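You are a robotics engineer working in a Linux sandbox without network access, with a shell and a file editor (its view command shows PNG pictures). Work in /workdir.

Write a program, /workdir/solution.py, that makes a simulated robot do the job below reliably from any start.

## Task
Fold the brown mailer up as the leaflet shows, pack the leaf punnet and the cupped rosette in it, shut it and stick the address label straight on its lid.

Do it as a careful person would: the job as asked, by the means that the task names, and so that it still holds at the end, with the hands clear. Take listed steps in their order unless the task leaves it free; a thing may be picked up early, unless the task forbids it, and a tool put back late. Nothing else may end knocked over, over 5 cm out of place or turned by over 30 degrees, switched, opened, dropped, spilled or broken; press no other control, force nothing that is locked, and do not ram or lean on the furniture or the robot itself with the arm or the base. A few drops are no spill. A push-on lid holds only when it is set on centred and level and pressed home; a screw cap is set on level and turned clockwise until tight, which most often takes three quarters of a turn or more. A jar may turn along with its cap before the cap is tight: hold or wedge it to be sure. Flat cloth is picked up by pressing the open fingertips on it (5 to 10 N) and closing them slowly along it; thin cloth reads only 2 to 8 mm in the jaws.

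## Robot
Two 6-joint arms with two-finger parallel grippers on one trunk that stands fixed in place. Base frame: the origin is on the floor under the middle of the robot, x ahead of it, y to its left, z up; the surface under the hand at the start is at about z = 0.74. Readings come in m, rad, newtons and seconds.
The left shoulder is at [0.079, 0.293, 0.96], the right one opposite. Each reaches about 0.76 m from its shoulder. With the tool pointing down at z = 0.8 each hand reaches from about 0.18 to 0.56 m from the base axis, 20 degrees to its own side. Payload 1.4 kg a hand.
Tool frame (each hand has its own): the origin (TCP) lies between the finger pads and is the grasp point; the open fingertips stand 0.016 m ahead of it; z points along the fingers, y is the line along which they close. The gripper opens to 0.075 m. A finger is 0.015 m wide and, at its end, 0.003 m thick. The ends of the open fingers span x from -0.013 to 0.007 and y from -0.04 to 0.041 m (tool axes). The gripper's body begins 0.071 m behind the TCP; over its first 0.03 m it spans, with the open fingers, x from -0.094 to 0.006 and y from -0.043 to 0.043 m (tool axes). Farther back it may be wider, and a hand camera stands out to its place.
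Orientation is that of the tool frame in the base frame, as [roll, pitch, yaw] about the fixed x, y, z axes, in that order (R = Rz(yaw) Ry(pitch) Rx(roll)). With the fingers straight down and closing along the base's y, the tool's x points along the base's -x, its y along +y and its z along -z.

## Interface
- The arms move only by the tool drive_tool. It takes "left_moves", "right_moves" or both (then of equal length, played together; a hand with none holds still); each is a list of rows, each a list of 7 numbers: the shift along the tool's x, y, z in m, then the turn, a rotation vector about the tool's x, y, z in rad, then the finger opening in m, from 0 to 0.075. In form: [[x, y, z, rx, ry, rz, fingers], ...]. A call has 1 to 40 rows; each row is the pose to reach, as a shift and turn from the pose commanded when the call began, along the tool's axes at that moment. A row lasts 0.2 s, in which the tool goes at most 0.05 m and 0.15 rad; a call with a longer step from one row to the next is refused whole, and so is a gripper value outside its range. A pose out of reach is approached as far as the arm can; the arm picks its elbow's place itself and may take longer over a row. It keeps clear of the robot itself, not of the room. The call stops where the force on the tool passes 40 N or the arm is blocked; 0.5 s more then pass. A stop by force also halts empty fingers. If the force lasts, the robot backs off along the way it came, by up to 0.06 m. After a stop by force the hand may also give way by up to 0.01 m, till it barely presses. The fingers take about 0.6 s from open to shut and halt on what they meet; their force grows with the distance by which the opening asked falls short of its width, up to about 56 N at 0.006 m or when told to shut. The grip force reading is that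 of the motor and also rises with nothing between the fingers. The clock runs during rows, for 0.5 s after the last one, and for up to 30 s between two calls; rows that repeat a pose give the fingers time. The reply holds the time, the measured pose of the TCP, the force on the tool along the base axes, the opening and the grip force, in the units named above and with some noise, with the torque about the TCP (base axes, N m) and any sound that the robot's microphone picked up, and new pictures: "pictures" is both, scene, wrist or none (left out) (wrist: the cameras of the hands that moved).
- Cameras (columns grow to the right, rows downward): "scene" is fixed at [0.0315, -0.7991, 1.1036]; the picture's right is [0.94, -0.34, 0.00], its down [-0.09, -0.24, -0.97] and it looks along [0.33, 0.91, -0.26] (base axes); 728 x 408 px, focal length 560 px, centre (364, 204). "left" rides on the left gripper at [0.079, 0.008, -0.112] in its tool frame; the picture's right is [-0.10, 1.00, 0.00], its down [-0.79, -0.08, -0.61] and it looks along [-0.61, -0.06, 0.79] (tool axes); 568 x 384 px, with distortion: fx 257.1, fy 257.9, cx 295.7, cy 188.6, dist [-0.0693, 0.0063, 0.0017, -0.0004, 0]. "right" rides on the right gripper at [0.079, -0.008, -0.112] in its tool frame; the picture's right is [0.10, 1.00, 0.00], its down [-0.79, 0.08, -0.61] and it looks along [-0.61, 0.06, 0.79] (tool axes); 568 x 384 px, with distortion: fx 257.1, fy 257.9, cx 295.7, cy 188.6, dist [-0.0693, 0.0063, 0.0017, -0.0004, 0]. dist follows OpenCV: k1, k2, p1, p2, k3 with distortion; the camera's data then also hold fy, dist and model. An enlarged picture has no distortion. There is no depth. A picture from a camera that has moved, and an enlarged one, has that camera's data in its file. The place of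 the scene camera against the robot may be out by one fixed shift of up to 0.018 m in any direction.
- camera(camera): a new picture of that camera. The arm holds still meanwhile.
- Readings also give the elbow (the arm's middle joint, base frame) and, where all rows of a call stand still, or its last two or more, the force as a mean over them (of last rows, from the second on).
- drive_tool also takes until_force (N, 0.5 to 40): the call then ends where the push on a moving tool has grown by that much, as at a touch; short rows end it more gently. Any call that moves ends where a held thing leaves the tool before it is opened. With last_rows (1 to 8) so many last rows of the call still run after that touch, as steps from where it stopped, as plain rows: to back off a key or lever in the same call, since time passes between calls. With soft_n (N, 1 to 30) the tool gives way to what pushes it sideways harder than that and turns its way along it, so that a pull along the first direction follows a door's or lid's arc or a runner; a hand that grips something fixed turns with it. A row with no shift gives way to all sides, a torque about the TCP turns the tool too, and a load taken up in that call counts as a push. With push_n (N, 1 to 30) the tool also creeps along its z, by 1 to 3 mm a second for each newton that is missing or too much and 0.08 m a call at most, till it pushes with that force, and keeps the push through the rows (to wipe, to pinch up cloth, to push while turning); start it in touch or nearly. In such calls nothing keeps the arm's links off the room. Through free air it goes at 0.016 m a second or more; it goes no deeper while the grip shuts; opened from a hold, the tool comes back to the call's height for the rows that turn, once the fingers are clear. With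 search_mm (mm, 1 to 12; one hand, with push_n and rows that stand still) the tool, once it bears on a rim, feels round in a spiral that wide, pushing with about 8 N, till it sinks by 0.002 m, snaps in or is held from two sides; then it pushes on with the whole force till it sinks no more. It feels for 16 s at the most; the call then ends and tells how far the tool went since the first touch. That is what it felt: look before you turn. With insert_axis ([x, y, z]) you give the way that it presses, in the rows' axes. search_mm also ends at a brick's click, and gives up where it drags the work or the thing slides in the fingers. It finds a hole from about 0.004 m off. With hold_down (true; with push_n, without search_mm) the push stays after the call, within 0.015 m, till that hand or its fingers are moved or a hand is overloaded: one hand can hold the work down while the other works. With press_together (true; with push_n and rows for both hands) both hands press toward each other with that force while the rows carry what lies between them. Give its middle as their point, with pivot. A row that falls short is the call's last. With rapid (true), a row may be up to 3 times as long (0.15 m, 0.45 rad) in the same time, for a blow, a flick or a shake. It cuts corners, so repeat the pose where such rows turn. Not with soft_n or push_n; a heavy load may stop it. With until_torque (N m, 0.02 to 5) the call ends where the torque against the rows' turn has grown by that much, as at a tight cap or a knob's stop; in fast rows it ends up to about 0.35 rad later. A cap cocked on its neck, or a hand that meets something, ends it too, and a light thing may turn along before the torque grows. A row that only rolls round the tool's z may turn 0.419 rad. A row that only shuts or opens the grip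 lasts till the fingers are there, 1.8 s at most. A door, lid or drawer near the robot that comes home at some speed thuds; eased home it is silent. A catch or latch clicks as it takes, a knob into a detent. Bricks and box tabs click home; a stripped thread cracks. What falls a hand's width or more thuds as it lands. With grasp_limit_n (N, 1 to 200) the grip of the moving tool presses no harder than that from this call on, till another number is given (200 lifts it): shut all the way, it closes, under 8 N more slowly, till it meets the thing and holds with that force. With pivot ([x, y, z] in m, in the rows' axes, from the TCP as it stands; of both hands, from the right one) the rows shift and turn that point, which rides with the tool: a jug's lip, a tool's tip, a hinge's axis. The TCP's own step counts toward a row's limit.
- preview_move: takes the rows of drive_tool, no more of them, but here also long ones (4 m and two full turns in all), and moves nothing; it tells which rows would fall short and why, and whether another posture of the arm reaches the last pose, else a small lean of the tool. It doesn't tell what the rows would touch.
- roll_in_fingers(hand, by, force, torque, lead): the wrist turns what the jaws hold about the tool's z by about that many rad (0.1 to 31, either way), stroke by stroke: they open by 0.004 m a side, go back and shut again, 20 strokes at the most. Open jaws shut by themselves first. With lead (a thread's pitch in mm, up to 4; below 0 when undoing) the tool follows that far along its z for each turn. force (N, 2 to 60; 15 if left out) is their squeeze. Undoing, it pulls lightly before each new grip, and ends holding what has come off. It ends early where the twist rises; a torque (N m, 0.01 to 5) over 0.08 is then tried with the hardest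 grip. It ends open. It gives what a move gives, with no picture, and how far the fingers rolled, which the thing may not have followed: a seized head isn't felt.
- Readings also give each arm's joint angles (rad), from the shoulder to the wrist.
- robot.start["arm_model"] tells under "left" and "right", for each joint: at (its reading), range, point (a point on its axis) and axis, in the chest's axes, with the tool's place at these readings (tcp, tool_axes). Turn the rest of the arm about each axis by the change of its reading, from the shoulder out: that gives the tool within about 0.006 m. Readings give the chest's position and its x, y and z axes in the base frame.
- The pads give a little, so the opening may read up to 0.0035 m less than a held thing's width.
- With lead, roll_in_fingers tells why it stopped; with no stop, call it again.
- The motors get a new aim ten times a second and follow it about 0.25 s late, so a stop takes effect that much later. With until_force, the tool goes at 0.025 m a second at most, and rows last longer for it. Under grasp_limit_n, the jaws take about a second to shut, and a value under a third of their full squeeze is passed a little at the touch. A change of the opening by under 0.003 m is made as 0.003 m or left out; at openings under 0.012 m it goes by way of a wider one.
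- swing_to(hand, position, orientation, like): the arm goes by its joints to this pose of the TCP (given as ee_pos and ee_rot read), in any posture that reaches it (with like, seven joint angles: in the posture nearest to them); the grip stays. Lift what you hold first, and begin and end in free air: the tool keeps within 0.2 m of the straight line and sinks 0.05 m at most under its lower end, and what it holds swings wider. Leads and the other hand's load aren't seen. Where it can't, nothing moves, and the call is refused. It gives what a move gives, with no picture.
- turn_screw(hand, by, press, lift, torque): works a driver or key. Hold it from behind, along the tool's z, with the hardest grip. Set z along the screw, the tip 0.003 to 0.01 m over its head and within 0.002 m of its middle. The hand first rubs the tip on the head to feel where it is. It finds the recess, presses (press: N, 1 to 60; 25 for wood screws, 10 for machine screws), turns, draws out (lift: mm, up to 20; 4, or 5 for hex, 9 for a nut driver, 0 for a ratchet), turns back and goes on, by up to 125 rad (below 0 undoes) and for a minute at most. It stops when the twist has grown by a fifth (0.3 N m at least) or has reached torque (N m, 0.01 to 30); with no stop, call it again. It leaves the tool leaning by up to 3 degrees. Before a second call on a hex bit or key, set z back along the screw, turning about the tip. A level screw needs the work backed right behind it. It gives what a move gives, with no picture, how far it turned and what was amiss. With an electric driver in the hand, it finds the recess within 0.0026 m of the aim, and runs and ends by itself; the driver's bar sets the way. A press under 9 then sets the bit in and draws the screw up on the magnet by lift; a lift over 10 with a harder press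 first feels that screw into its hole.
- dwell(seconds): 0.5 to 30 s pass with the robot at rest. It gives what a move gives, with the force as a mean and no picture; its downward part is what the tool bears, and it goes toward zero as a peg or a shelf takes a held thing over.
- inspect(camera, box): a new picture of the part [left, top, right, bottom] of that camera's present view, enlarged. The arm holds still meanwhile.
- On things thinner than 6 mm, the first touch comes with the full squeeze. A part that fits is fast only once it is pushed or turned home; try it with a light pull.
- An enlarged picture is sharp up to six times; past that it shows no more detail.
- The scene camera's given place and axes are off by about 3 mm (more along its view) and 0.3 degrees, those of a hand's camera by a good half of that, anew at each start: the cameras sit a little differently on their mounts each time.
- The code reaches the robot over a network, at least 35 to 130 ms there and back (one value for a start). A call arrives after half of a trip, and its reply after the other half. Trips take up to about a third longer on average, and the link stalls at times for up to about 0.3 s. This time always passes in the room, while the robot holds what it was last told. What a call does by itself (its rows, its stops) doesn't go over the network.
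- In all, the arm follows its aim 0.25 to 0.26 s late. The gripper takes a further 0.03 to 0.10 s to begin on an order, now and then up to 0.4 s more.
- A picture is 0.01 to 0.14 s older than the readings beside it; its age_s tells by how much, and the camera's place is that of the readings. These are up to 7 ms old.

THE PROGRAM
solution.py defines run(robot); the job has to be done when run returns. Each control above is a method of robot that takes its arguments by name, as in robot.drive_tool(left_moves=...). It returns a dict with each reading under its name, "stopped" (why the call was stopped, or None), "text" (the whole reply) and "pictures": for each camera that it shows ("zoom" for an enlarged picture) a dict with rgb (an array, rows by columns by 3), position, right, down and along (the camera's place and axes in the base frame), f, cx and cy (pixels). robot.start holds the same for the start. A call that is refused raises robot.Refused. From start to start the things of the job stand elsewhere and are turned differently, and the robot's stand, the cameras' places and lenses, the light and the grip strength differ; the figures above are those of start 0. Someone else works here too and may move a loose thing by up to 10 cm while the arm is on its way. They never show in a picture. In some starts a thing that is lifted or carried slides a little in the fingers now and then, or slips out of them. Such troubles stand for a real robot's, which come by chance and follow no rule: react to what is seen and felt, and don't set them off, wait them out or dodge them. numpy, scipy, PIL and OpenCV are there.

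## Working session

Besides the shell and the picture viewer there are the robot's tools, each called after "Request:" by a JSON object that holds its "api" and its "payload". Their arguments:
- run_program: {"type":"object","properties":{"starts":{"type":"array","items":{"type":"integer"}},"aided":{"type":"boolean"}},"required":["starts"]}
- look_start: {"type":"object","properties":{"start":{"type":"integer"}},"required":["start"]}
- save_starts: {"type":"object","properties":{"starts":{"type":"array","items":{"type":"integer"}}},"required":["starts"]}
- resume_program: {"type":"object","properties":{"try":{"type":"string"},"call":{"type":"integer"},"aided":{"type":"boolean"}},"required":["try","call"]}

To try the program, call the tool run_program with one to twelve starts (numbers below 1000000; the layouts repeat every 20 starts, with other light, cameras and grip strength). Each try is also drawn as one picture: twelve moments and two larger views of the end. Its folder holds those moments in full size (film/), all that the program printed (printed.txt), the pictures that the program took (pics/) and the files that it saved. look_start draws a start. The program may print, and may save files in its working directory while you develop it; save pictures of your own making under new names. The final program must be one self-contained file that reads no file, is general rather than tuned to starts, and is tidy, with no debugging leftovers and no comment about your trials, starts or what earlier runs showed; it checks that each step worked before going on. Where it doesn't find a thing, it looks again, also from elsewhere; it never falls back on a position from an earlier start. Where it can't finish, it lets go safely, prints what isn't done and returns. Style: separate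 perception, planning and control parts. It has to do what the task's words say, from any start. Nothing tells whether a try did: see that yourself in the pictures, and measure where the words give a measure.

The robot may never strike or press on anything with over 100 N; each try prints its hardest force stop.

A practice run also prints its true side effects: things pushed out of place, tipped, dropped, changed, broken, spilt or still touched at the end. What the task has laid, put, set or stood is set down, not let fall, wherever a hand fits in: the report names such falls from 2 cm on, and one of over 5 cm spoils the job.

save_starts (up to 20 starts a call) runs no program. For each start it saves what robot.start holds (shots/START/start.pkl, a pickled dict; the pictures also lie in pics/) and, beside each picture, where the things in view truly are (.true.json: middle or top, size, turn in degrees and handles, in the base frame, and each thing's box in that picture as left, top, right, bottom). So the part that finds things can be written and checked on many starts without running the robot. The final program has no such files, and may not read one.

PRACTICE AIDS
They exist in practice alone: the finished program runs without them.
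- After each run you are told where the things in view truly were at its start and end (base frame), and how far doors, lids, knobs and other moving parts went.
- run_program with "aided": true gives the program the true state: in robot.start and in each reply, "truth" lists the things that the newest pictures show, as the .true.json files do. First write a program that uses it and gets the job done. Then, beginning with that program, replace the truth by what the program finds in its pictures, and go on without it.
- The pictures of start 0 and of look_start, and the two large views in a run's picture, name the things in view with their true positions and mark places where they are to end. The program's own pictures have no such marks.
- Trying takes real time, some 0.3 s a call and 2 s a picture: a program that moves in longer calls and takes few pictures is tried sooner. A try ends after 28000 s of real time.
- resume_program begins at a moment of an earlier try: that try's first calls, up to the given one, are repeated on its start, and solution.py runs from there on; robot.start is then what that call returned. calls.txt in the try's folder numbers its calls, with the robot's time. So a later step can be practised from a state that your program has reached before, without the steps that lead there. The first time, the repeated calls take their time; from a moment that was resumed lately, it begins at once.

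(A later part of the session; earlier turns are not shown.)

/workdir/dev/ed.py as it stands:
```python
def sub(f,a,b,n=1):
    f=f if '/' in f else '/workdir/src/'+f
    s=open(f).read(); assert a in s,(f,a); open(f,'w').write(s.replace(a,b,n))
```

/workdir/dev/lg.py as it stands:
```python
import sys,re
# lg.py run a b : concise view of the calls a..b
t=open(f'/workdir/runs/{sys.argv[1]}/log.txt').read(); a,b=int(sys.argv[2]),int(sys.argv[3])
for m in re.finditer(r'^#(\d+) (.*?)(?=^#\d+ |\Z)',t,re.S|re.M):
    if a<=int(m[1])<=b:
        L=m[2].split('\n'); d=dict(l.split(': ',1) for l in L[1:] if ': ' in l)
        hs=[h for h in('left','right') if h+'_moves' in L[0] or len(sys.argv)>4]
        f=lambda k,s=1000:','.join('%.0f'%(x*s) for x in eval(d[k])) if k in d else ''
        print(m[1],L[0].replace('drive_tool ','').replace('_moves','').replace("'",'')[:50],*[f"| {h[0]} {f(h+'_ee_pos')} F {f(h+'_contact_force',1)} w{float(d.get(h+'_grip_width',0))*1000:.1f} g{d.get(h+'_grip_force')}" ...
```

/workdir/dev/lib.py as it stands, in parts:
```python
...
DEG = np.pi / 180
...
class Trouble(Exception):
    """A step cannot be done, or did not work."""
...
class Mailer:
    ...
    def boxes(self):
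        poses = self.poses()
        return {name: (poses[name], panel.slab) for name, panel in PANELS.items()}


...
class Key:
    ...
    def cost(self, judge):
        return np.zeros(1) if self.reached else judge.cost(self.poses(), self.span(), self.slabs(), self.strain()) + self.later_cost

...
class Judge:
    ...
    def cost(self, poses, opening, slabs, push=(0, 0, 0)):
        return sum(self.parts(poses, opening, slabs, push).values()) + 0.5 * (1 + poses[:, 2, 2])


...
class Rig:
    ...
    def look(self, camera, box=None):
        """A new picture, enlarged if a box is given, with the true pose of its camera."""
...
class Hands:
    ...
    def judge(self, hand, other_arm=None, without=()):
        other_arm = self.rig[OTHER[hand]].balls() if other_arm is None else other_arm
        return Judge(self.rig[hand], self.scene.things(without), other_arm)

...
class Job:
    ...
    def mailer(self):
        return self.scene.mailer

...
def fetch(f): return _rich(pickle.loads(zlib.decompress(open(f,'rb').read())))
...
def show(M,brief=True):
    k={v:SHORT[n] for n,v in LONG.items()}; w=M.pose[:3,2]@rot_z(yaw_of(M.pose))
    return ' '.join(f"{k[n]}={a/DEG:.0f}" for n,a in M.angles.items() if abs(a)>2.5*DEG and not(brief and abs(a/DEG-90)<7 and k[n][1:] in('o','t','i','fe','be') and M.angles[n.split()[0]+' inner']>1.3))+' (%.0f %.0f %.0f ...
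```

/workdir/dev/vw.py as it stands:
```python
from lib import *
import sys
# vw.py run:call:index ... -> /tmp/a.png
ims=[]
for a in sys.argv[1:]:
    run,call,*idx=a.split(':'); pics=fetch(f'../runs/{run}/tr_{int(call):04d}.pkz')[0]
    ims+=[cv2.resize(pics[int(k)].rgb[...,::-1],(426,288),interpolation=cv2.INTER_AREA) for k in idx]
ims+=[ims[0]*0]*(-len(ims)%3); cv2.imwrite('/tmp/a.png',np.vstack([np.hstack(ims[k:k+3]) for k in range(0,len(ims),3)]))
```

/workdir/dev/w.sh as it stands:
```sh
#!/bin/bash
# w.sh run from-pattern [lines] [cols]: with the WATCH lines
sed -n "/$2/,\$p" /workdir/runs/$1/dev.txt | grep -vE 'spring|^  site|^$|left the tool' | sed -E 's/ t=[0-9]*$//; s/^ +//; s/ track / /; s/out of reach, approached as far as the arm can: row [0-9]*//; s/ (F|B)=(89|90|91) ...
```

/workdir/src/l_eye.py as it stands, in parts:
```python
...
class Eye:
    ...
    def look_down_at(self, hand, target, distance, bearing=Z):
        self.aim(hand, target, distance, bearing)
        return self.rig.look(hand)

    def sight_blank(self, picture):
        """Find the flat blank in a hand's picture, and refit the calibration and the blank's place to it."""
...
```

View /tmp/a.png

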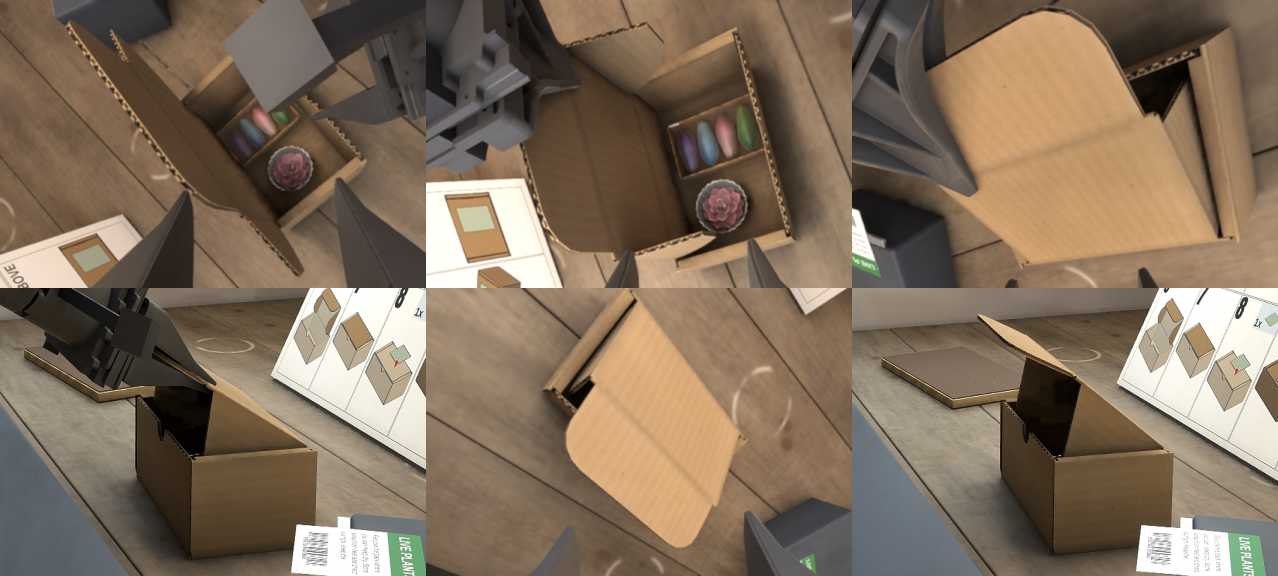

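```bash
cd /workdir/dev; cat ../src/l_eye.py; cat ../runs/114_start28/dev.txt | cut -c1-200 | head; python3 lg.py 114_start28 1 60 | cut -c1-150 | tail -45
```

```text
# ======================================================================
# Perception: where to look, and keeping the scene up to date
# ======================================================================

VIEW_WAYS = orientation_grid(40, 16, 52 * DEG)
OUTER_SPOTS = [(0.42, 0.32), (0.33, 0.25), (0.5, 0.2), (0.35, 0.45), (0.4, 0.0)]
USUAL_SIDE = {"rosette": "left", "punnet": "left", "label": "right"}


class Eye:
    def __init__(self, hands):
        self.hands, self.rig, self.scene = hands, hands.rig, hands.scene
        self.sightings, self.blanks = [], []

    def viewpoints(self, hand, target, distances, above_centre=0.36):
        """Poses of a hand whose camera looks at the target past the fingers, and what each costs."""
        sight = unit([0, -above_centre, 1])
        poses = np.concatenate([tip_pose(VIEW_WAYS, target, apply(self.rig.mounts[hand], sight * d)) for d in distances])
        judge = self.hands.judge(hand, self.rig[OTHER[hand]].balls() + [0, 0, 0, 0.025])
        return poses, judge.cost(poses, self.rig[hand].width, self.scene.mailer.boxes())

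    def aim(self, hand, points, distance, bearing=Z):
        """Bring a hand's camera to where it sees the points, from above or from the side of the bearing."""
        points = np.reshape(points, (-1, 3))[::1 + np.size(points) // 90]
        target, arm = (points.min(0) + points.max(0)) / 2, self.rig[hand]
        poses, cost = self.viewpoints(hand, target, [distance, 1.2 * distance])
        cameras, lens = poses @ self.rig.mounts[hand], self.rig.lenses[hand]
        away = cameras[:, :3, 3] - target
        cost += 30 * (1 - away @ unit(bearing) / np.linalg.norm(away, axis=1)) + 0.5 * np.abs(inverse(hand, poses) - arm.joints).max(1)
        own = moved_balls(inv(self.rig.mounts[hand]), np.vstack([hand_balls(hand, arm.width), RAIL_BALLS]))
        for k in np.argsort(cost)[:150]:
            local = apply(inv(cameras[k]), points)
            hidden = (behind_balls(cameras[k, None, :3, 3], points, self.rig[OTHER[hand]].balls())[0] | ~lens.sees(local)
                      | behind_balls(np.zeros((1, 3)), local, own[own[:, 2] > own[:, 3]])[0])
            cost[k] -= 14 * (1 - hidden.mean())
        if cost.min() > 40:
            raise Trouble(f"the {hand} hand finds no place to look from")
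        self.hands.go(hand, poses[cost.argmin()], settle=False)

    def look_down_at(self, hand, target, distance, bearing=Z):
        self.aim(hand, target, distance, bearing)
        return self.rig.look(hand)

    def sight_blank(self, picture):
        """Find the flat blank in a hand's picture, and refit the calibration and the blank's place to it."""
        fit = fit_blank(picture, self.scene.mailer.pose, 3.2 * DEG)
        if not fit.good:
            fit = max((fit_blank(picture, guess, 0) for guess in search_blank(picture)), key=lambda f: f.matched)
        if not fit.good:
            return False
        seen = picture.pose @ fit.pose
        for blanks in [self.blanks] * bool(self.blanks) + [self.blanks + [seen]]:
            sightings = self.sightings + [Sighting(picture, fit, len(blanks) - 1)]
            calibrations, blanks, misfits = calibrate(sightings, blanks)
            if misfits.max() < 12:
                break
        self.sightings, self.blanks = sightings, list(blanks)
        self.scene.mailer = Mailer(blanks[-1])
        for hand in HANDS:
            self.rig[hand].recalibrate(calibrations[hand])
        return True

    def calibrate_arm(self, hand, count=9):
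        """Look at the blank from postures that differ as much as they can."""
        targets = [[0.33, -SIDE[hand] * y, TABLE_TOP] for y in (0.02, -0.08, 0.12)]
        if not any(self.sight_blank(self.look_down_at(hand, target, 0.33)) for target in targets):
            raise Trouble("the flat mailer was not found")
        tried = [self.rig[hand].joints]
        while sum(s.picture.hand == hand for s in self.sightings) < count:
            if len(tried) > 2 * count:
                raise Trouble(f"the {hand} arm could not be calibrated")
            poses, cost = self.viewpoints(hand, apply(self.scene.mailer.pose, [0, 0.03, 0]), [0.25, 0.3], 0.25)
            joints = inverse(hand, poses)
            novelty = np.linalg.norm((joints[:, None] - tried) * [2, 2, 2, 1.5, 1.5, 0.7], axis=2).min(1)
            self.hands.go(hand, poses[np.argmax(np.minimum(novelty, 0.6 * len(tried)) - 0.3 * cost)], settle=False)
            tried.append(self.rig[hand].joints)
            self.sight_blank(self.rig.look(hand))

    def zoom(self, name, points):
        """A picture of a camera, enlarged to show the points."""
        camera = self.rig.camera(name)
        size = np.array([camera.width, camera.height])
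        at = np.clip(camera.project(points), 0, size)
        half = size * np.clip(((at.max(0) - at.min(0) + 16) / size).max(), 0.17, 1) / 2
        middle = np.clip((at.max(0) + at.min(0)) / 2, half, size - half)
        return self.rig.look(name, [*(middle - half), *(middle + half)])

    def place_scene_camera(self):
        blank = self.scene.mailer.pose
        for _ in range(2):
            picture = self.zoom("scene", apply(blank, OUTLINE))
            fit = fit_blank(picture, blank, 1.6 * DEG)
            if fit.good:
                self.rig.lenses["scene"].pose = picture.pose @ place_camera(Sighting(picture, fit, 0), blank)

    def survey(self):
        """Calibrate the arms and the fixed camera on the flat blank, and find the things round it."""
        for hand in HANDS:
            self.hands.park(hand, OPEN)
        for hand in HANDS:
            self.calibrate_arm(hand)
            self.hands.park(hand)
        self.place_scene_camera()
        self.find_leaflet()
        for name in USUAL_SIDE:
            self.find(name)
        self.find_board()
        self.scene.unexplored.remove("table top")

    def find_board(self):
        """Find the board that the goods stand on."""
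        middle = level_pose(*np.mean([self.scene.places[name][:2, 3] for name in GOODS], axis=0), BOARD_TOP, 0)
        picture = self.look_down_at(self.free_hand(middle), middle[:3, 3], 0.33)
        self.scene.places["board"] = LOOKS["board"].search([picture], middle, (0.06, 0.06), np.pi)[0]

    def find_leaflet(self):
        """Find where the leaflet stands; till then the arms keep off the whole far side of the table."""
        pictures = [self.rig.look("scene")]
        for hand in HANDS:
            s = SIDE[hand]
            pictures.append(self.look_down_at(hand, [0.6, -s * 0.05, 0.76], 0.45, [-1, -s * 0.4, 1]))
            self.hands.park(hand)
        T, rating = LOOKS["leaflet"].search(pictures, level_pose(0.68, 0, TABLE_TOP, -np.pi / 2), (0.35, 0.2), 50 * DEG)
        if rating > 0.3:
            self.scene.places["leaflet"] = T
            self.scene.unexplored.remove("far side")

    def find(self, name):
        """Look for a thing where it was last seen, and then all over the table; tell the hand that is nearest to it."""
        usual = USUAL_SIDE[name]
        spots = [(x, -SIDE[hand] * y) for hand in (usual, OTHER[usual]) for x, y in OUTER_SPOTS]
        last = self.scene.places.get(name)
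        if last is not None and self.look_closely(name, last, 0.03):
            return nearest_hand(self.scene.places[name])
        for x, y in ([] if last is None else [last[:2, 3]]) + spots:
            frame = level_pose(x, y, FEEDER_TOP if name == "label" else BOARD_TOP, -np.pi / 2)
            picture = self.look_down_at(self.free_hand(frame), frame[:3, 3], 0.33)
            guess, _ = LOOKS[name].search([picture], frame, (0.27, 0.22), np.pi)
            if self.look_closely(name, guess, 0.012):
                return nearest_hand(self.scene.places[name])
        raise Trouble(f"the {name} was not found")

    def free_hand(self, T):
        """The hand nearest to a pose, with the other one out of its way."""
        hand = nearest_hand(T)
        if np.linalg.norm((self.rig[OTHER[hand]].tip() - T[:3, 3])[:2]) < 0.3:
            self.hands.park(OTHER[hand])
        return hand

    def look_closely(self, name, guess, reach):
        """Whether the thing lies within reach of the guess; if so, its place is noted."""
        if name in GOODS:
            guess = level_pose(*guess[:2, 3], self.scene.level_at(guess), yaw_of(guess))
        T = self.examine(self.free_hand(guess), name, guess, reach, [Z])
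        if T is not None:
            self.scene.places[name] = T
        return T is not None

    def examine(self, hand, name, guess, reach, bearings=(None,), turn=np.pi):
        """The pose of a thing near the guess, as seen from one of the bearings, or from where the hand is; or None."""
        look = LOOKS[name]
        corners = apply(guess, (min(look.radius, 0.075) + reach) * np.c_[(*grid((-1, 1), (-1, 1)), np.zeros(4))])
        for bearing in bearings:
            if bearing is not None:
                self.aim(hand, corners, 0.22, bearing)
            T, rating = look.search([self.zoom(hand, corners)], guess, (reach, reach), turn)
            if rating > 0.17:
                return T
        return None

    def track(self, hand, spreads, reach=0.016, others=()):
        """Measure where the mailer is and how it is folded.

        `spreads` tells by how many degrees some creases may be out, and `others` are states that it may be in instead.
        """
        expected, s = self.scene.mailer.placed(self.scene.mailer.site()), SIDE[hand]
        points = borders(expected)[0]
        watched = points[borders_of(["base", "front", "back", *spreads])]
        pictures = []
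        for bearing in ((0.35 * s, -0.25, 1), (s, -0.3, 1), (0, -0.8, 1), (-0.2 * s, 0.2, 1)):
            with contextlib.suppress(Trouble):
                self.aim(hand, watched, 0.28, expected.site()[:3, :3] @ bearing)
            pictures += [self.zoom(camera, points) for camera in ([hand] if pictures else [hand, "scene"])]
            tracker = best_fit(pictures, [expected, *others], spreads, self.scene.things(), reach)
            if tracker.sure():
                break
        if tracker.support() < 0.3:
            raise Trouble("the mailer is not where it was expected")
        self.scene.mailer = tracker.mailer


def nearest_hand(T):
    return "left" if T[1, 3] > 0 else "right"

#64 end real 153 t=174
16 camera {camera: left}
17 {left: 31} | l 270,-71,892 F 0,2,1 w75.0 g0.1
18 camera {camera: left}
19 {left: 18} | l 356,32,876 F -0,0,1 w75.0 g0.1
20 camera {camera: left}
21 {left: 36} | l 349,27,891 F -0,0,2 w75.0 g0.0
22 camera {camera: left}
23 {left: 35} | l 354,383,1035 F 0,-0,-2 w75.0 g0.1
24 {right: 21} | r 297,-44,1007 F 1,1,2 w75.0 g0.1
25 camera {camera: right}
26 {right: 35} | r 330,-59,862 F -2,-1,-0 w75.0 g0.0
27 camera {camera: right}
28 {right: 28} | r 353,-134,895 F 0,-0,1 w75.0 g0.2
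29 camera {camera: right}
30 {right: 33} | r 291,-86,901 F 2,2,0 w75.0 g0.1
31 camera {camera: right}
32 {right: 40} | r 305,-124,899 F 0,-0,2 w75.0 g0.1
33 {right: 2} | r 306,-124,899 F 0,-1,1 w75.0 g0.0
34 camera {camera: right}
35 {right: 40} | r 410,-126,912 F -4,1,-1 w75.0 g0.1
36 {right: 5} | r 408,-134,875 F -3,0,-0 w75.0 g0.1
37 camera {camera: right}
38 {right: 29} | r 217,-53,860 F 1,-0,1 w75.0 g0.1
39 camera {camera: right}
40 {right: 40} | r 490,235,892 F -4,-5,-0 w75.0 g0.1
41 {right: 4} | r 495,239,883 F -2,-5,1 w75.0 g0.1
42 camera {camera: right}
43 {right: 4} | r 495,239,883 F -2,-4,1 w75.0 g0.0
44 camera {camera: right}
45 {right: 4} | r 495,240,883 F -1,-1,0 w75.0 g0.0
46 camera {camera: right}
47 {right: 4} | r 495,240,884 F 1,3,1 w75.0 g0.0
48 camera {camera: right}
49 {right: 4} | r 494,239,880 F 1,3,1 w75.0 g0.0
50 camera {camera: right}
51 {right: 4} | r 494,239,879 F 2,2,2 w75.0 g0.1
52 camera {camera: right}
53 {right: 4} | r 493,239,879 F 1,2,1 w75.0 g0.0
54 camera {camera: right}
55 {right: 4} | r 493,239,879 F 0,2,0 w75.0 g0.2
56 camera {camera: right}
57 {right: 4} | r 493,239,879 F 2,2,0 w75.0 g0.2
58 camera {camera: right}
59 {right: 4} | r 493,239,878 F 3,2,1 w75.0 g0.0
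60 camera {camera: right}
```

```bash
cd /workdir/dev; cat ../src/d_flat.py
```

```text
# ======================================================================
# Perception: the flat blank, and the calibration of the arms against it
# ======================================================================

BLANK_HALF = MM * np.array([
    (0, 265), (48, 265), (54, 263.7), (61.4, 258.6), (66.2, 251), (67.6, 245), (67.6, 208), (72.7, 208),
    (72.7, 201), (126.2, 182), (126.2, 155.8), (117.8, 144), (106.2, 131.6), (98.9, 125.5), (90.8, 120.3),
    (81, 116.6), (72.5, 116.4), (72.3, 112.9), (79.8, 112.9), (80.5, 110.7), (100.3, 109.2), (125.1, 94.6),
    (125.1, 56.9), (121.3, 53.3), (125, 50.6), (147.6, 50.6), (147.6, 46.5), (214.6, 43.7), (214.6, 10),
    (217, 5), (217, 0), (217, -5), (214.6, -10), (214.6, -43.7), (147.6, -46.5), (147.6, -50.6), (125, -50.6),
    (121.3, -53.3), (125.1, -56.9), (125.1, -94.6), (100.3, -109.3), (80.5, -110.2), (79.8, -112.5),
    (11.5, -112.5), (8, -104), (0, -101)])


def outline_samples(step=0.003):
    """Points along the upper edges of the flat blank, and their outward normals."""
    points, normals = [], []
    for a, b in zip(BLANK_HALF[:-1], BLANK_HALF[1:]):
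        length = np.linalg.norm(b - a)
        along = (b - a) / length
        for s in np.linspace(0.002, length - 0.002, max(2, int(length / step))) if length > 0.007 else ():
            for side in (1, -1):
                points.append(np.r_[(a + s * along) * [side, 1], CARD / 2])
                normals.append([-side * along[1], along[0], 0])
    return np.array(points), np.array(normals)


OUTLINE, OUTLINE_NORMALS = outline_samples()


def search_blank(picture, count=4):
    """Likely poses of the flat blank, best first, by matching its outline all over the table."""
    cell, corner, size = 0.004, (-0.1, -0.6), (240, 300)
    view, valid = picture.level_view(picture.brightness(1.0), TABLE_TOP + CARD, corner, size, cell)
    valid = cv2.erode(valid.astype(np.uint8), np.ones((3, 3), np.uint8))
    slope = np.stack([cv2.Sobel(view, cv2.CV_32F, 0, 1), cv2.Sobel(view, cv2.CV_32F, 1, 0)], -1) / 4
    slope *= (valid / np.maximum(np.linalg.norm(slope, axis=2), 0.15))[..., None]
    slope = cv2.GaussianBlur(slope, (0, 0), 1.3)
    reach, found = 72, []
    for yaw in np.arange(0, 360, 3) * DEG:
        R = rot_z(yaw)
        cells = np.round(OUTLINE @ R.T / cell).astype(int) + reach
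        template = np.zeros((2 * reach + 1, 2 * reach + 1, 2), np.float32)
        np.add.at(template, (cells[:, 0], cells[:, 1]), -(OUTLINE_NORMALS @ R.T)[:, :2])
        score = cv2.matchTemplate(slope, template, cv2.TM_CCORR)
        i, j = np.unravel_index(score.argmax(), score.shape)
        found.append((score[i, j], yaw, [corner[0] + (i + reach) * cell, corner[1] + (j + reach) * cell]))
    best = []
    for _, yaw, xy in sorted(found, key=lambda f: -f[0]):
        if all(abs(wrap(yaw - other)) > 5 * DEG for other, _ in best):
            best.append((yaw, xy))
    return [level_pose(*xy, TABLE_TOP + CARD / 2, yaw) for yaw, xy in best[:count]]


class OutlineFit:
    """The pose of the flat blank in a camera's frame, fitted to the edges of its picture."""

    def __init__(self, picture, start, reaches):
        image = picture.brightness(0.7)
        self.pose = start
        for reach in reaches:
            points = apply(self.pose, OUTLINE)
            at = picture.pixels(points)
            along = picture.pixels(apply(self.pose, OUTLINE + np.cross(OUTLINE_NORMALS, Z) * MM)) - at
            across = np.c_[-along[:, 1], along[:, 0]] / (np.linalg.norm(along, axis=1, keepdims=True) + 1e-9)
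            outward = picture.pixels(apply(self.pose, OUTLINE + OUTLINE_NORMALS * MM)) - at
            across *= np.sign((outward * across).sum(1, keepdims=True))
            offset, fall = steepest_fall(image, at, across, reach)
            visible = picture.sees(points)
            usable = visible & (fall > 0.04)
            slopes = np.stack([((picture.pixels(apply(twist(1e-4 * e), points)) - at) * across).sum(1) / 1e-4
                               for e in np.eye(6)], 1)
            step = np.zeros(6)
            for _ in range(5):
                weight = usable / (1 + ((offset - slopes @ step) / (0.2 * reach + 0.1)) ** 2)
                self.information = slopes.T @ (slopes * weight[:, None]) + np.diag([1e4] * 3 + [1e2] * 3)
                step = np.linalg.solve(self.information, slopes.T @ (weight * offset))
            self.pose = twist(step) @ self.pose
        self.matched = int((usable & (np.abs(offset - slopes @ step) < 1)).sum())
        self.share = self.matched / max(int(visible.sum()), 1)
        self.good = self.matched > 70 and self.share > 0.62


def steepest_fall(image, at, across, reach):
    """Offset and size of the steepest fall in brightness along short lines through the given pixels."""
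    steps = np.arange(-reach - 1, reach + 1.01, 0.5)
    profile = sample(image, at[:, None] + steps[None, :, None] * across[:, None])
    fall = profile[:, :-4] - profile[:, 4:]
    k, rows = np.clip(fall.argmax(1), 1, fall.shape[1] - 2), np.arange(len(at))
    a, b, c = fall[rows, k - 1], fall[rows, k], fall[rows, k + 1]
    return steps[k + 2] + 0.5 * np.clip(0.5 * (a - c) / np.minimum(a - 2 * b + c, -1e-6), -1, 1), b


def fit_blank(picture, guess, doubt):
    """Fit the blank near a guessed pose, when the camera's aim may be out by the angle `doubt`."""
    start = inv(picture.pose) @ guess
    if doubt > 0:
        image, best = picture.brightness(2.5), -np.inf
        points = apply(start, OUTLINE[::3])
        beside = apply(start, (OUTLINE + OUTLINE_NORMALS * MM)[::3])
        span = np.arange(-doubt, doubt + 1e-6, 0.8 * DEG)
        for roll in span[::2]:
            turns = [from_rotvec([a, b, roll]) for a in span for b in span]
            turned = points @ np.transpose(turns, (0, 2, 1))
            at = picture.pixels(turned)
            out = picture.pixels(beside @ np.transpose(turns, (0, 2, 1))) - at
            out *= 4 / (np.linalg.norm(out, axis=-1, keepdims=True) + 1e-9)
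            fall = np.clip(sample(image, at - out) - sample(image, at + out), -0.1, 0.2)
            score = (fall * picture.sees(turned)).sum(1)
            if score.max() > best:
                best, turn = score.max(), turns[score.argmax()]
        start = pose(turn, np.zeros(3)) @ start
    return OutlineFit(picture, start, (12, 10, 8, 6, 5, 4, 3, 3, 2, 2))


class Calibration:
    """How a hand truly lies, given its motors' readings."""

    PRIOR = np.r_[np.zeros(6), np.array([0.15, 0.11, 0.05, 0.09, 0.1, 0.06]) * DEG, 0.07 * DEG, 0.04 * DEG,
                  0.7 * DEG, np.zeros(11)]
    SPREAD = np.r_[np.full(6, 3 * DEG), np.full(6, 0.06 * DEG), 0.05 * DEG, 0.05 * DEG, 0.3 * DEG,
                   np.full(3, 1.5 * MM), np.full(3, 0.15 * DEG), np.full(3, 3 * MM), np.full(2, 0.5 * DEG)]

    def __init__(self, hand, values=None):
        self.hand = hand
        self.values = self.PRIOR.copy() if values is None else values
        self.mount_error = twist(self.values[15:21])
        self.base_error = shift(SHOULDER[hand]) @ twist(np.r_[self.values[21:], 0]) @ shift(-SHOULDER[hand])

    @property
    def sag(self):
        return np.r_[self.values[12], self.values[12:15], self.values[14], self.values[14]]

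    def error(self, q, sense, weight=None):
        """True minus read joint angles: offsets, play against the last motion, and sag."""
        weight = gravity_torque(self.hand, q) if weight is None else weight
        return self.values[:6] - self.values[6:12] * sense + self.sag * weight

    def tool(self, q, sense, weight=None):
        return self.base_error @ forward(self.hand, q + self.error(q, sense, weight))

    def joints(self, T):
        """The true joint angles for a true pose of the TCP."""
        return inverse(self.hand, inv(self.base_error) @ T)


class Sighting:
    """The flat blank as a camera saw it; `stay` counts the places where the blank has lain."""

    def __init__(self, picture, fit, stay):
        self.picture, self.blank, self.stay = picture, fit.pose, stay
        floor = np.diag([0.3 * MM] * 3 + [0.06 * DEG] * 3) ** 2
        self.whiten = inv(np.linalg.cholesky(inv(fit.information) + floor))


def calibrate(sightings, blanks):
    """Fit both arms' calibrations and the blank's pose at each stay; also tell the misfit of each sighting."""
    size = len(Calibration.PRIOR)
    table = {hand: [np.array(column) for column in zip(*(
        (k, s.picture.joints, s.picture.sense, s.picture.load, s.picture.mount, inv(s.blank), s.whiten, s.stay)
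        for k, s in enumerate(sightings) if s.picture.hand == hand))] for hand in HANDS}
    blanks = np.array(blanks)

    def unpack(x):
        arms = {hand: Calibration(hand, Calibration.PRIOR + Calibration.SPREAD * x[k * size:(k + 1) * size])
                for k, hand in enumerate(HANDS)}
        dx, dy, turn = x[2 * size:].reshape(3, -1)
        return arms, level_pose(blanks[:, 0, 3] + 0.1 * dx, blanks[:, 1, 3] + 0.1 * dy,
                                TABLE_TOP + CARD / 2, yaw_of(blanks) + 0.3 * turn)

    def errors(x):
        arms, moved = unpack(x)
        found = np.zeros((len(sightings), 6))
        for hand in filter(table.get, HANDS):
            k, joints, sense, load, mount, seen, whiten, stay = table[hand]
            cameras = arms[hand].tool(joints, sense, load) @ arms[hand].mount_error @ mount
            found[k] = (whiten @ untwist(inv(cameras) @ moved[stay] @ seen)[..., None])[..., 0]
        return found

    def residuals(x):
        found = errors(x)
        return np.r_[x, (found / (1 + (found ** 2).sum(1, keepdims=True) / 40) ** 0.25).ravel()]

    x = least_squares(residuals, np.zeros(2 * size + 3 * len(blanks)), max_nfev=25).x
    return *unpack(x), np.linalg.norm(errors(x), axis=1)


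def place_camera(sighting, blank):
    """The correction to the pose of the fixed camera, in its own frame, that makes it see the blank where it is."""
    spread = np.array([12 * MM] * 3 + [0.3 * DEG] * 3)

    def residuals(x):
        seen = inv(sighting.picture.pose @ twist(x * spread)) @ blank
        return np.r_[x, sighting.whiten @ untwist(seen @ inv(sighting.blank))]

    return twist(least_squares(residuals, np.zeros(6)).x * spread)
```

```bash
cd /workdir/dev; ls ../runs/114_start28/pics | tr '\n' ' ' | cut -c1-900; python3 lg.py 114_start28 1 16 | cut -c1-100; python3 - <<'E'
from lib import *
c=fetch('../runs/114_start28/ck_0064.pkz'); rig,scene=c[1][:2]; print(show(scene.mailer)); print(np.round(rig['left'].calibration.values[:6]/DEG,1),np.round(rig['right'].calibration.values[:6]/DEG,1))
E
```

```text
000_left.json 000_left.png 000_right.json 000_right.png 000_scene.json 000_scene.png 006_left.json 006_left.png 009_left.json 009_left.png 011_left.json 011_left.png 014_left.json 014_left.png 017_left.json 017_left.png 020_left.json 020_left.png 023_left.json 023_left.png 026_left.json 026_left.png 028_left.json 028_left.png 031_left.json 031_left.png 035_right.json 035_right.png 039_right.json 039_right.png 042_right.json 042_right.png 045_right.json 045_right.png 049_right.json 049_right.png 053_right.json 053_right.png 056_right.json 056_right.png 060_right.json 060_right.png 062_right.json 062_right.png 064_right.json 064_right.png 066_right.json 066_right.png 069_right.json 069_right.png 071_right.json 071_right.png 073_right.json 073_right.png 075_right.json 075_right.png 078_right.json 078_right.png 080_right.json 080_right.png 082_right.json 082_right.png 084_right.json 084_righ
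1 {left: 19} | l 337,384,1037 F 0,-0,-1 w75.0 g0.0
2 {right: 20} | r 334,-382,1036 F 4,0,2 w75.0 g0.1
3 {left: 22} | l 295,16,940 F 0,1,2 w75.0 g0.0
4 camera {camera: left}
5 {left: 37} | l 284,-58,908 F -2,2,-0 w75.0 g0.0
6 camera {camera: left}
7 {left: 12} | l 300,-48,917 F 3,-1,-0 w75.0 g0.1
8 camera {camera: left}
9 {left: 38} | l 318,24,884 F -1,-0,1 w75.0 g0.0
10 camera {camera: left}
11 {left: 21} | l 400,-18,894 F -5,3,-1 w75.0 g0.1
12 camera {camera: left}
13 {left: 40} | l 212,-71,860 F -0,-1,1 w75.0 g0.1
14 camera {camera: left}
15 {left: 22} | l 386,-4,900 F -3,0,0 w75.0 g0.0
16 camera {camera: left}
 (528 306 -0 -48.3)
[-0.4 -0.3  0.3  3.4 -2.3  0.6] [ 0.1 -0.5 -0.   2.6 -1.4 -2.4]
```

```bash
cd /workdir/dev; python3 - <<'E'
import cv2,numpy as np
n=['035','039','042','045','049','053','056','060','062']
ims=[cv2.resize(cv2.imread(f'../runs/114_start28/pics/{k}_right.png'),(355,240),interpolation=cv2.INTER_AREA) for k in n]
cv2.imwrite('/tmp/a.png',np.vstack([np.hstack(ims[k:k+3]) for k in (0,3,6)]))
E
```

```text
(no output)
```

View /tmp/a.png

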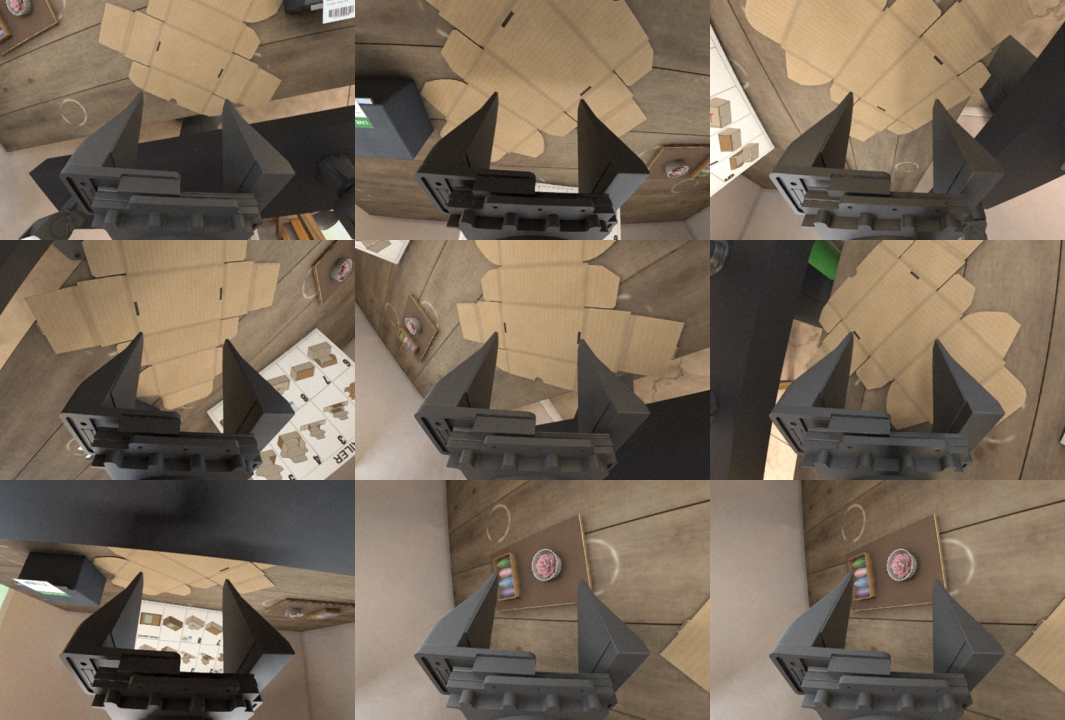

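```bash
cd /workdir/dev; rm -rf ../src_old18; cp -r ../src ../src_old18; python3 - <<'E'
from ed import sub
sub('l_eye.py','''        return poses, judge.cost(poses, self.rig[hand].width, self.scene.mailer.boxes())
''','''        over_plinth = (poses @ self.rig.mounts[hand])[:, 0, 3] < 0.19
        return poses, judge.cost(poses, self.rig[hand].width, self.scene.mailer.boxes()) + 20 * over_plinth
''')
sub('l_eye.py','''                break
        self.sightings, self.blanks''','''                break
        if misfits[-1] > 12:
            return False
        self.sightings, self.blanks''')
sub('l_eye.py','''        if not any(self.sight_blank(self.look_down_at(hand, target, 0.33)) for target in targets):
            raise Trouble("the flat mailer was not found")
        tried = [self.rig[hand].joints]
        while sum(s.picture.hand == hand for s in self.sightings) < count:
            if len(tried) > 2 * count:
                raise Trouble(f"the {hand} arm could not be calibrated")
''','''        tried, in_sight = [], False
        while sum(s.picture.hand == hand for s in self.sightings) < count:
            if len(tried) > 3 * count:
                raise Trouble(f"the {hand} arm could not be calibrated")
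            if not (in_sight or any(self.sight_blank(self.look_down_at(hand, target, 0.33)) for target in targets)):
                raise Trouble("the flat mailer was not found")
            tried.append(self.rig[hand].joints)
''')
sub('l_eye.py','''            tried.append(self.rig[hand].joints)
            self.sight_blank(self.rig.look(hand))
''','''            in_sight = self.sight_blank(self.rig.look(hand))
            tried += [self.rig[hand].joints] * (not in_sight)
''')
E
cat ../src/b_body.py | sed -n 1,60p | grep -n -i -A4 plinth | head -30;  grep spring ../runs/114_start*/dev.txt | grep -E 'back top' | cut -d/ -f3- | cut -c1-100; ./w.sh 114_start36 'set_back' 70 150
```

```text
114_start23/dev.txt:  spring back top 146 rest 88.2 share 0.643
114_start24/dev.txt:  spring back top 146 rest 86.2 share 0.627
114_start25/dev.txt:  spring back top 146 rest 88.9 share 0.648
114_start27/dev.txt:  spring back top 146 rest 85.5 share 0.622
114_start33/dev.txt:  spring back top 146 rest 87.7 share 0.639
114_start34/dev.txt:  spring back top 146 rest 89.3 share 0.650
114_start35/dev.txt:  spring back top 146 rest 89.1 share 0.649
114_start36/dev.txt:  spring back top 146 rest 88.7 share 0.646
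114_start37/dev.txt:  spring back top 146 rest 89.9 share 0.655
114_start38/dev.txt:  spring back top 146 rest 89.1 share 0.649
114_start39/dev.txt:  spring back top 146 rest 87.1 share 0.634
#156 set_back 
#156 left stroke on back cost 1.3 
#164 -91,213,1 / -92,214,0 lag 1,-1,0 w0 F?50 B=26 (340 -51 0 -77.1)
#166 -79,206,1 / -79,207,0 lag -0,-2,0 w0 F?50 B=26 (340 -51 0 -77.1)
#168 -80,212,6 / -79,203,0 lag -1,8,7 w0 F?50 B=50 L=3 (340 -51 -0 -77.2)
#170 -79,212,-2 / -79,203,0 lag -0,8,8 w0 F?50 B=65 L=7 (339 -51 0 -77.1)
#172 -78,200,-8 / -79,203,0 lag 1,0,-1 w0 F?50 B=83 L=7 (340 -51 0 -77.2)
#174 -76,170,-2 / -76,170,-4 lag -1,-0,1 w0 F?50 B=94 L=7 (340 -51 -0 -77.1)
#176 -66,136,-6 / -66,135,-4 lag -0,-4,1 w0 F?50 B=115 L=5 (339 -51 0 -77.1)
#178 -64,117,-6 / -55,102,-3 lag -9,-14,8 w0 F?50 B=138 L=4 lbe=-3 rbe=-3 (340 -51 0 -77.1)
#181 -64,114,-4 / -55,98,-3 lag -9,-15,8 w0 F=50 B=148 L=7 lbe=-28 rbe=-28 (339 -51 -0 -77.1)
#184 -151,156,-38 / -150,160,-28 lag -1,1,-1 w0 F?50 B?88 lbe=-13 rbe=-13 (339 -51 0 -77.1)
#191 l3 s=0.51 F=50 B=88 lbe?-13 rbe=-13 (339 -51 -0 -77.1) | 0.3 0.6 -0.4 -0.1°   
#191 fold_sides 
#194 set_ear left back
#194 bring right (353 -100 -90)
#194 right stroke on base cost 0.5 
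#198 49,-66,45 / 48,-49,33 lag -9,13,12 w7 F=73 B=87 lbe?-13 rbe=-13 (334 -44 -0 -78.8)
TROUBLE the front wall is not between the fingers
#209 r2 s=0.54 F=50 B=86 lbe?-13 rbe=-13 (337 -45 0 -77.4) | -0.6 1.4 -0.4 -0.2°   
#213 set_ear left back
#213 bring right (390 -80 -85)
#213 right stroke on base cost 0.5 
#217 46,-66,45 / 48,-49,33 lag -9,13,12 w7 F=72 B=85 lbe?-13 rbe=-13 (332 -39 0 -78.3)
TROUBLE the front wall is not between the fingers
#227 r2 s=0.53 F=50 B=85 lbe?-14 rbe=-13 (334 -39 0 -77.2) | -0.8 1.3 -0.4 -0.1°   
#231 set_ear left back
#231 bring right (378 -100 -85)
#231 right stroke on base cost 0.5 
#235 47,-59,45 / 48,-49,33 lag -5,23,12 w4 F=81 B=84 lbe?-14 rbe=-13 (334 -37 0 -79.4)
#245 l2 s=0.54 F=88 B=83 lbe?-14 rbe=-13 (369 -106 -0 -85.3) | 0.9 -0.2 -0.1 0.1°   
#245 left stroke on left back ear cost 10.5 
#254 -111,61,-13 / -112,63,-12 lag -1,-2,-2 w38 F=88 B=83 lbe=-8 rbe=-13 (368 -106 0 -85.2)
#256 -68,81,-3 / -106,78,-2 lag 3,9,2 w25 B=103 lbe=10 rbe=-13 (361 -112 -0 -84.6)
#259 -60,77,-8 / -104,77,-2 lag 3,7,1 w14 B=103 lbe=10 rbe=-13 (361 -112 -0 -84.6)
#261 -124,106,-15 / -110,104,-45 lag 1,0,-1 w38 B=102 lbe=11 rbe=-13 (357 -111 0 -82.4)
#268 l3 s=0.49 B=102 lbe?8 rbe=-13 (358 -112 0 -82.5) | 0.5 -0.4 0.0 -0.1° L+3  
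#268 set_ear left back
#268 left stroke on left back ear cost 10.2 
#277 -112,62,-12 / -112,63,-12 lag -0,-1,-0 w38 B=102 lbe=11 rbe=-13 (358 -112 -0 -82.6)
#279 -67,77,-1 / -106,78,-2 lag 1,22,5 w25 F=92 B=102 lbe=11 rbe=-13 (355 -114 -0 -81.9)
#282 -56,79,-0 / -104,77,-2 lag 5,14,6 w13 B=102 lbe=11 rbe=-13 (355 -114 -0 -81.9)
#284 -132,106,19 / -110,104,-45 lag 2,4,1 w38 B=104 lbe=10 rbe=-13 (358 -117 0 -84.5)
#291 l3 s=0.51 B=104 lbe?10 rbe=-13 (358 -116 0 -84.6) | 0.6 0.3 -0.1 0.1°   
#291 set_ear left back
#291 left stroke on left back ear cost 10.1 
#295 -112,62,-12 / -112,63,-12 lag -0,0,-0 w38 B=104 lbe=9 rbe=-13 (358 -117 0 -84.6)
#297 -69,73,-3 / -106,78,-2 lag -1,21,4 w26 F=92 B=107 lbe=9 rbe=-13 (354 -119 0 -83.7)
#300 -58,79,-1 / -104,77,-2 lag 4,12,7 w13 F=92 B=106 lbe=8 rbe=-13 (355 -120 0 -84.2)
#302 -128,103,11 / -110,104,-45 lag 1,5,2 w38 F=92 B=106 lbe=8 rbe=-13 (354 -120 0 -84.2)
#309 l3 s=0.51 F=92 B=105 lbe?-5 rbe=-13 (353 -120 0 -84.2) | 0.2 0.7 -0.4 -0.0°   
#309 set_ear left back
#309 left stroke on left back ear cost 11.3 
#316 -106,64,-22 / -112,63,-12 lag 1,2,3 w38 F=92 B=105 lbe=8 rbe=-13 (353 -120 0 -84.3)
#318 -69,77,-2 / -106,78,-2 lag 4,18,8 w25 F=93 B=104 lbe=11 rbe=-13 (346 -129 0 -84.0)
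#321 -61,80,-8 / -104,77,-2 lag 4,15,10 w14 F=93 B=104 lbe=9 rbe=-13 (346 -129 0 -84.1)
#323 -131,103,9 / -110,104,-45 lag 2,4,4 w38 F=93 B=104 lbe=9 rbe=-13 (346 -128 0 -84.0)
#330 l3 s=0.50 F=93 B=104 lbe?10 rbe=-13 (346 -128 0 -84.1) | 0.4 0.3 0.0 0.0°   
TROUBLE the left back ear fold did not work
#330 end real 1312
```

```bash
cd /workdir/dev; python3 vw.py 114_start36:245:0:1 114_start36:268:0:1:2:3; python3 lg.py 114_start36 250 262 b | cut -c1-150
```

```text
250 {left: 2} | l 454,13,769 F -2,1,1 w37.8 g0.0 | r 323,-167,789 F 1,3,13 w3.1 g8.8
251 {left: 2} | l 455,12,769 F 0,1,2 w37.8 g0.2 | r 323,-167,789 F 0,3,12 w3.1 g9.2
252 {left: 2} | l 454,12,767 F -0,2,1 w37.8 g0.0 | r 323,-167,789 F 1,3,12 w3.1 g8.6
253 {left: 2} | l 452,14,768 F 2,-0,-1 w37.8 g0.1 | r 323,-167,789 F 1,2,12 w3.1 g8.9
254 inspect {camera: left, box: 4} | l  F  w0.0 gNone | r  F  w0.0 gNone
255 {left: 13} | l 424,-30,789 F -4,2,2 w25.4 g0.1 | r 318,-174,786 F -1,2,12 w2.7 g7.9
256 inspect {camera: left, box: 4} | l  F  w0.0 gNone | r  F  w0.0 gNone
257 {left: 7} | l 427,-31,787 F 4,-1,-2 w13.7 g0.0 | r 318,-174,786 F -0,3,13 w2.7 g8.7
258 dwell {seconds: 12} | l 426,-32,786 F 3,-1,-1 w13.7 g0.0 | r 318,-174,786 F 0,2,11 w2.7 g8.6
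259 inspect {camera: left, box: 4} | l  F  w0.0 gNone | r  F  w0.0 gNone
260 {left: 14} | l 412,27,814 F 3,-2,-1 w38.2 g0.0 | r 317,-174,786 F 0,1,13 w3.1 g10.2
261 inspect {camera: left, box: 4} | l  F  w0.0 gNone | r  F  w0.0 gNone
262 {left: 21} | l 370,-15,946 F 0,-0,-1 w38.2 g0.0 | r 317,-174,786 F -0,2,12 w3.1 g10.1Traceback (most recent call last):
  File "/workdir/dev/vw.py", line 7, in <module>
    ims+=[cv2.resize(pics[int(k)].rgb[...,::-1],(426,288),interpolation=cv2.INTER_AREA) for k in idx]
                     ~~~~^^^^^^^^
IndexError: list index out of range
```

```bash
cd /workdir/dev; python3 vw.py 114_start36:245:0:1 114_start36:268:0:1:2 114_start36:291:0
```

```text
(no output)
```

View /tmp/a.png

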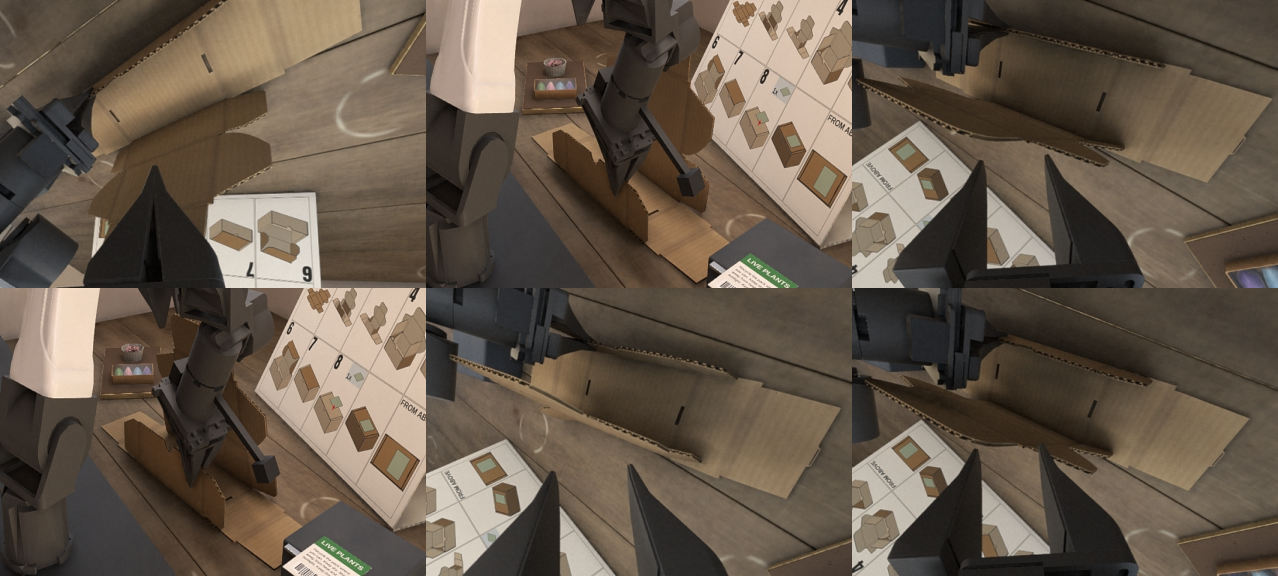

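```bash
cd /workdir/dev; cat q11.py | head -20; for s in 23 24 25 27 33 34 35 36 37 38 39; do echo -n "$s: "; python3 lg.py 114_start$s 150 900 | grep -A3 'grasp_limit_n: 50' | grep -E '\{(left|right): 5\}' | sed -E 's/^([0-9]+) .*(w[0-9.]+ g[0-9.]+).*/\1:\2/' | tr '\n' '|' | cut -c1-200; echo; done; python3 lg.py 114_start36 194 202
```

```text
import re,sys,subprocess,glob
for d in sorted(glob.glob('/workdir/runs/109_*')):
    run=d.split('/')[-1]; t=open(d+'/log.txt').read(); calls={}
    for m in re.finditer(r'^#(\d+) (.*?)(?=^#\d+ |\Z)',t,re.S|re.M):
        L=m[2].split('\n'); calls[int(m[1])]=(L[0],dict(l.split(': ',1) for l in L[1:] if ': ' in l))
    out=[]
    for m in re.finditer(r'#(\d+) bring (\w+)',open(d+'/dev.txt').read()):
        c,h=int(m[1]),m[2]
        for k in range(c+1,min(c+10,max(calls)-4)):
            w=lambda k:float(calls[k][1].get(h+'_grip_width',1))*1000
            if w(k)<12 and 25<w(k-1)<80: out.append(h[0]+' '.join('%.1f/%.0f'%(w(j),float(calls[j][1][h+'_grip_force'])) for j in(k,k+2) if h+'_grip_force' in calls[j][1])); break
    print(run[4:],' | '.join(out))
23: 230:w5.7 g6.1|231:w5.7 g6.3|246:w3.0 g8.8|247:w3.0 g9.1|359:w2.1 g55.1|

24: 229:w2.6 g52.0|230:w2.6 g51.7|374:w2.2 g51.8|441:w2.2 g52.1|

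25: 211:w5.4 g5.9|212:w5.4 g5.7|227:w4.8 g5.9|228:w2.7 g51.2|

27: 224:w2.4 g60.2|225:w2.4 g59.9|478:w2.0 g59.9|479:w2.0 g59.6|

33: 221:w2.4 g59.5|362:w0.0 g34.1|363:w26.4 g0.0|383:w2.4 g59.2|384:w2.2 g59.2|

34: 238:w3.2 g6.0|239:w2.5 g55.3|382:w2.2 g54.8|

35: 220:w2.4 g52.8|371:w2.1 g52.3|

36: 199:w6.6 g9.7|200:w6.6 g9.3|218:w6.6 g10.4|219:w6.6 g10.9|236:w3.5 g12.0|237:w3.1 g9.7|

37: 232:w2.6 g56.2|233:w2.6 g56.0|379:w2.0 g55.9|

38: 268:w3.1 g13.4|269:w3.1 g13.3|431:w7.1 g6.6|432:w7.1 g6.7|453:w3.1 g18.3|454:w3.1 g18.5|

39: 217:w7.0 g9.9|218:w7.0 g10.1|234:w5.3 g9.6|235:w5.3 g9.4|249:w6.7 g7.3|250:w6.7 g7.7|265:w7.7 g8.0|266:w7.7 g8.5|281:w2.6 g36.5|282:w2.6 g36.7|368:w2.6 g52.2|369:w2.6 g52.1|446:w2.2 g51.9|

194 {right: 10} | r 394,-226,830 F -0,-0,-2 w65.9 g0.1
195 {right: 3} | r 398,-228,834 F 2,0,-1 w55.8 g0.0
196 {right: 16} | r 277,-140,840 F 3,-0,-0 w55.8 g0.1
197 {right: 17, grasp_limit_n: 50} | r 281,-109,802 F 2,-1,5 w6.6 g9.9
198 inspect {camera: right, box: 4}
199 {right: 5} | r 281,-109,802 F 1,-2,6 w6.6 g9.7
200 {right: 5} | r 281,-109,802 F 2,-1,6 w6.6 g9.3
201 {right: 4, grasp_limit_n: 200} | r 274,-116,794 F -0,-1,2 w26.9 g0.1
202 {right: 10} | r 281,-158,854 F -1,0,-2 w26.9 g0.1
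```

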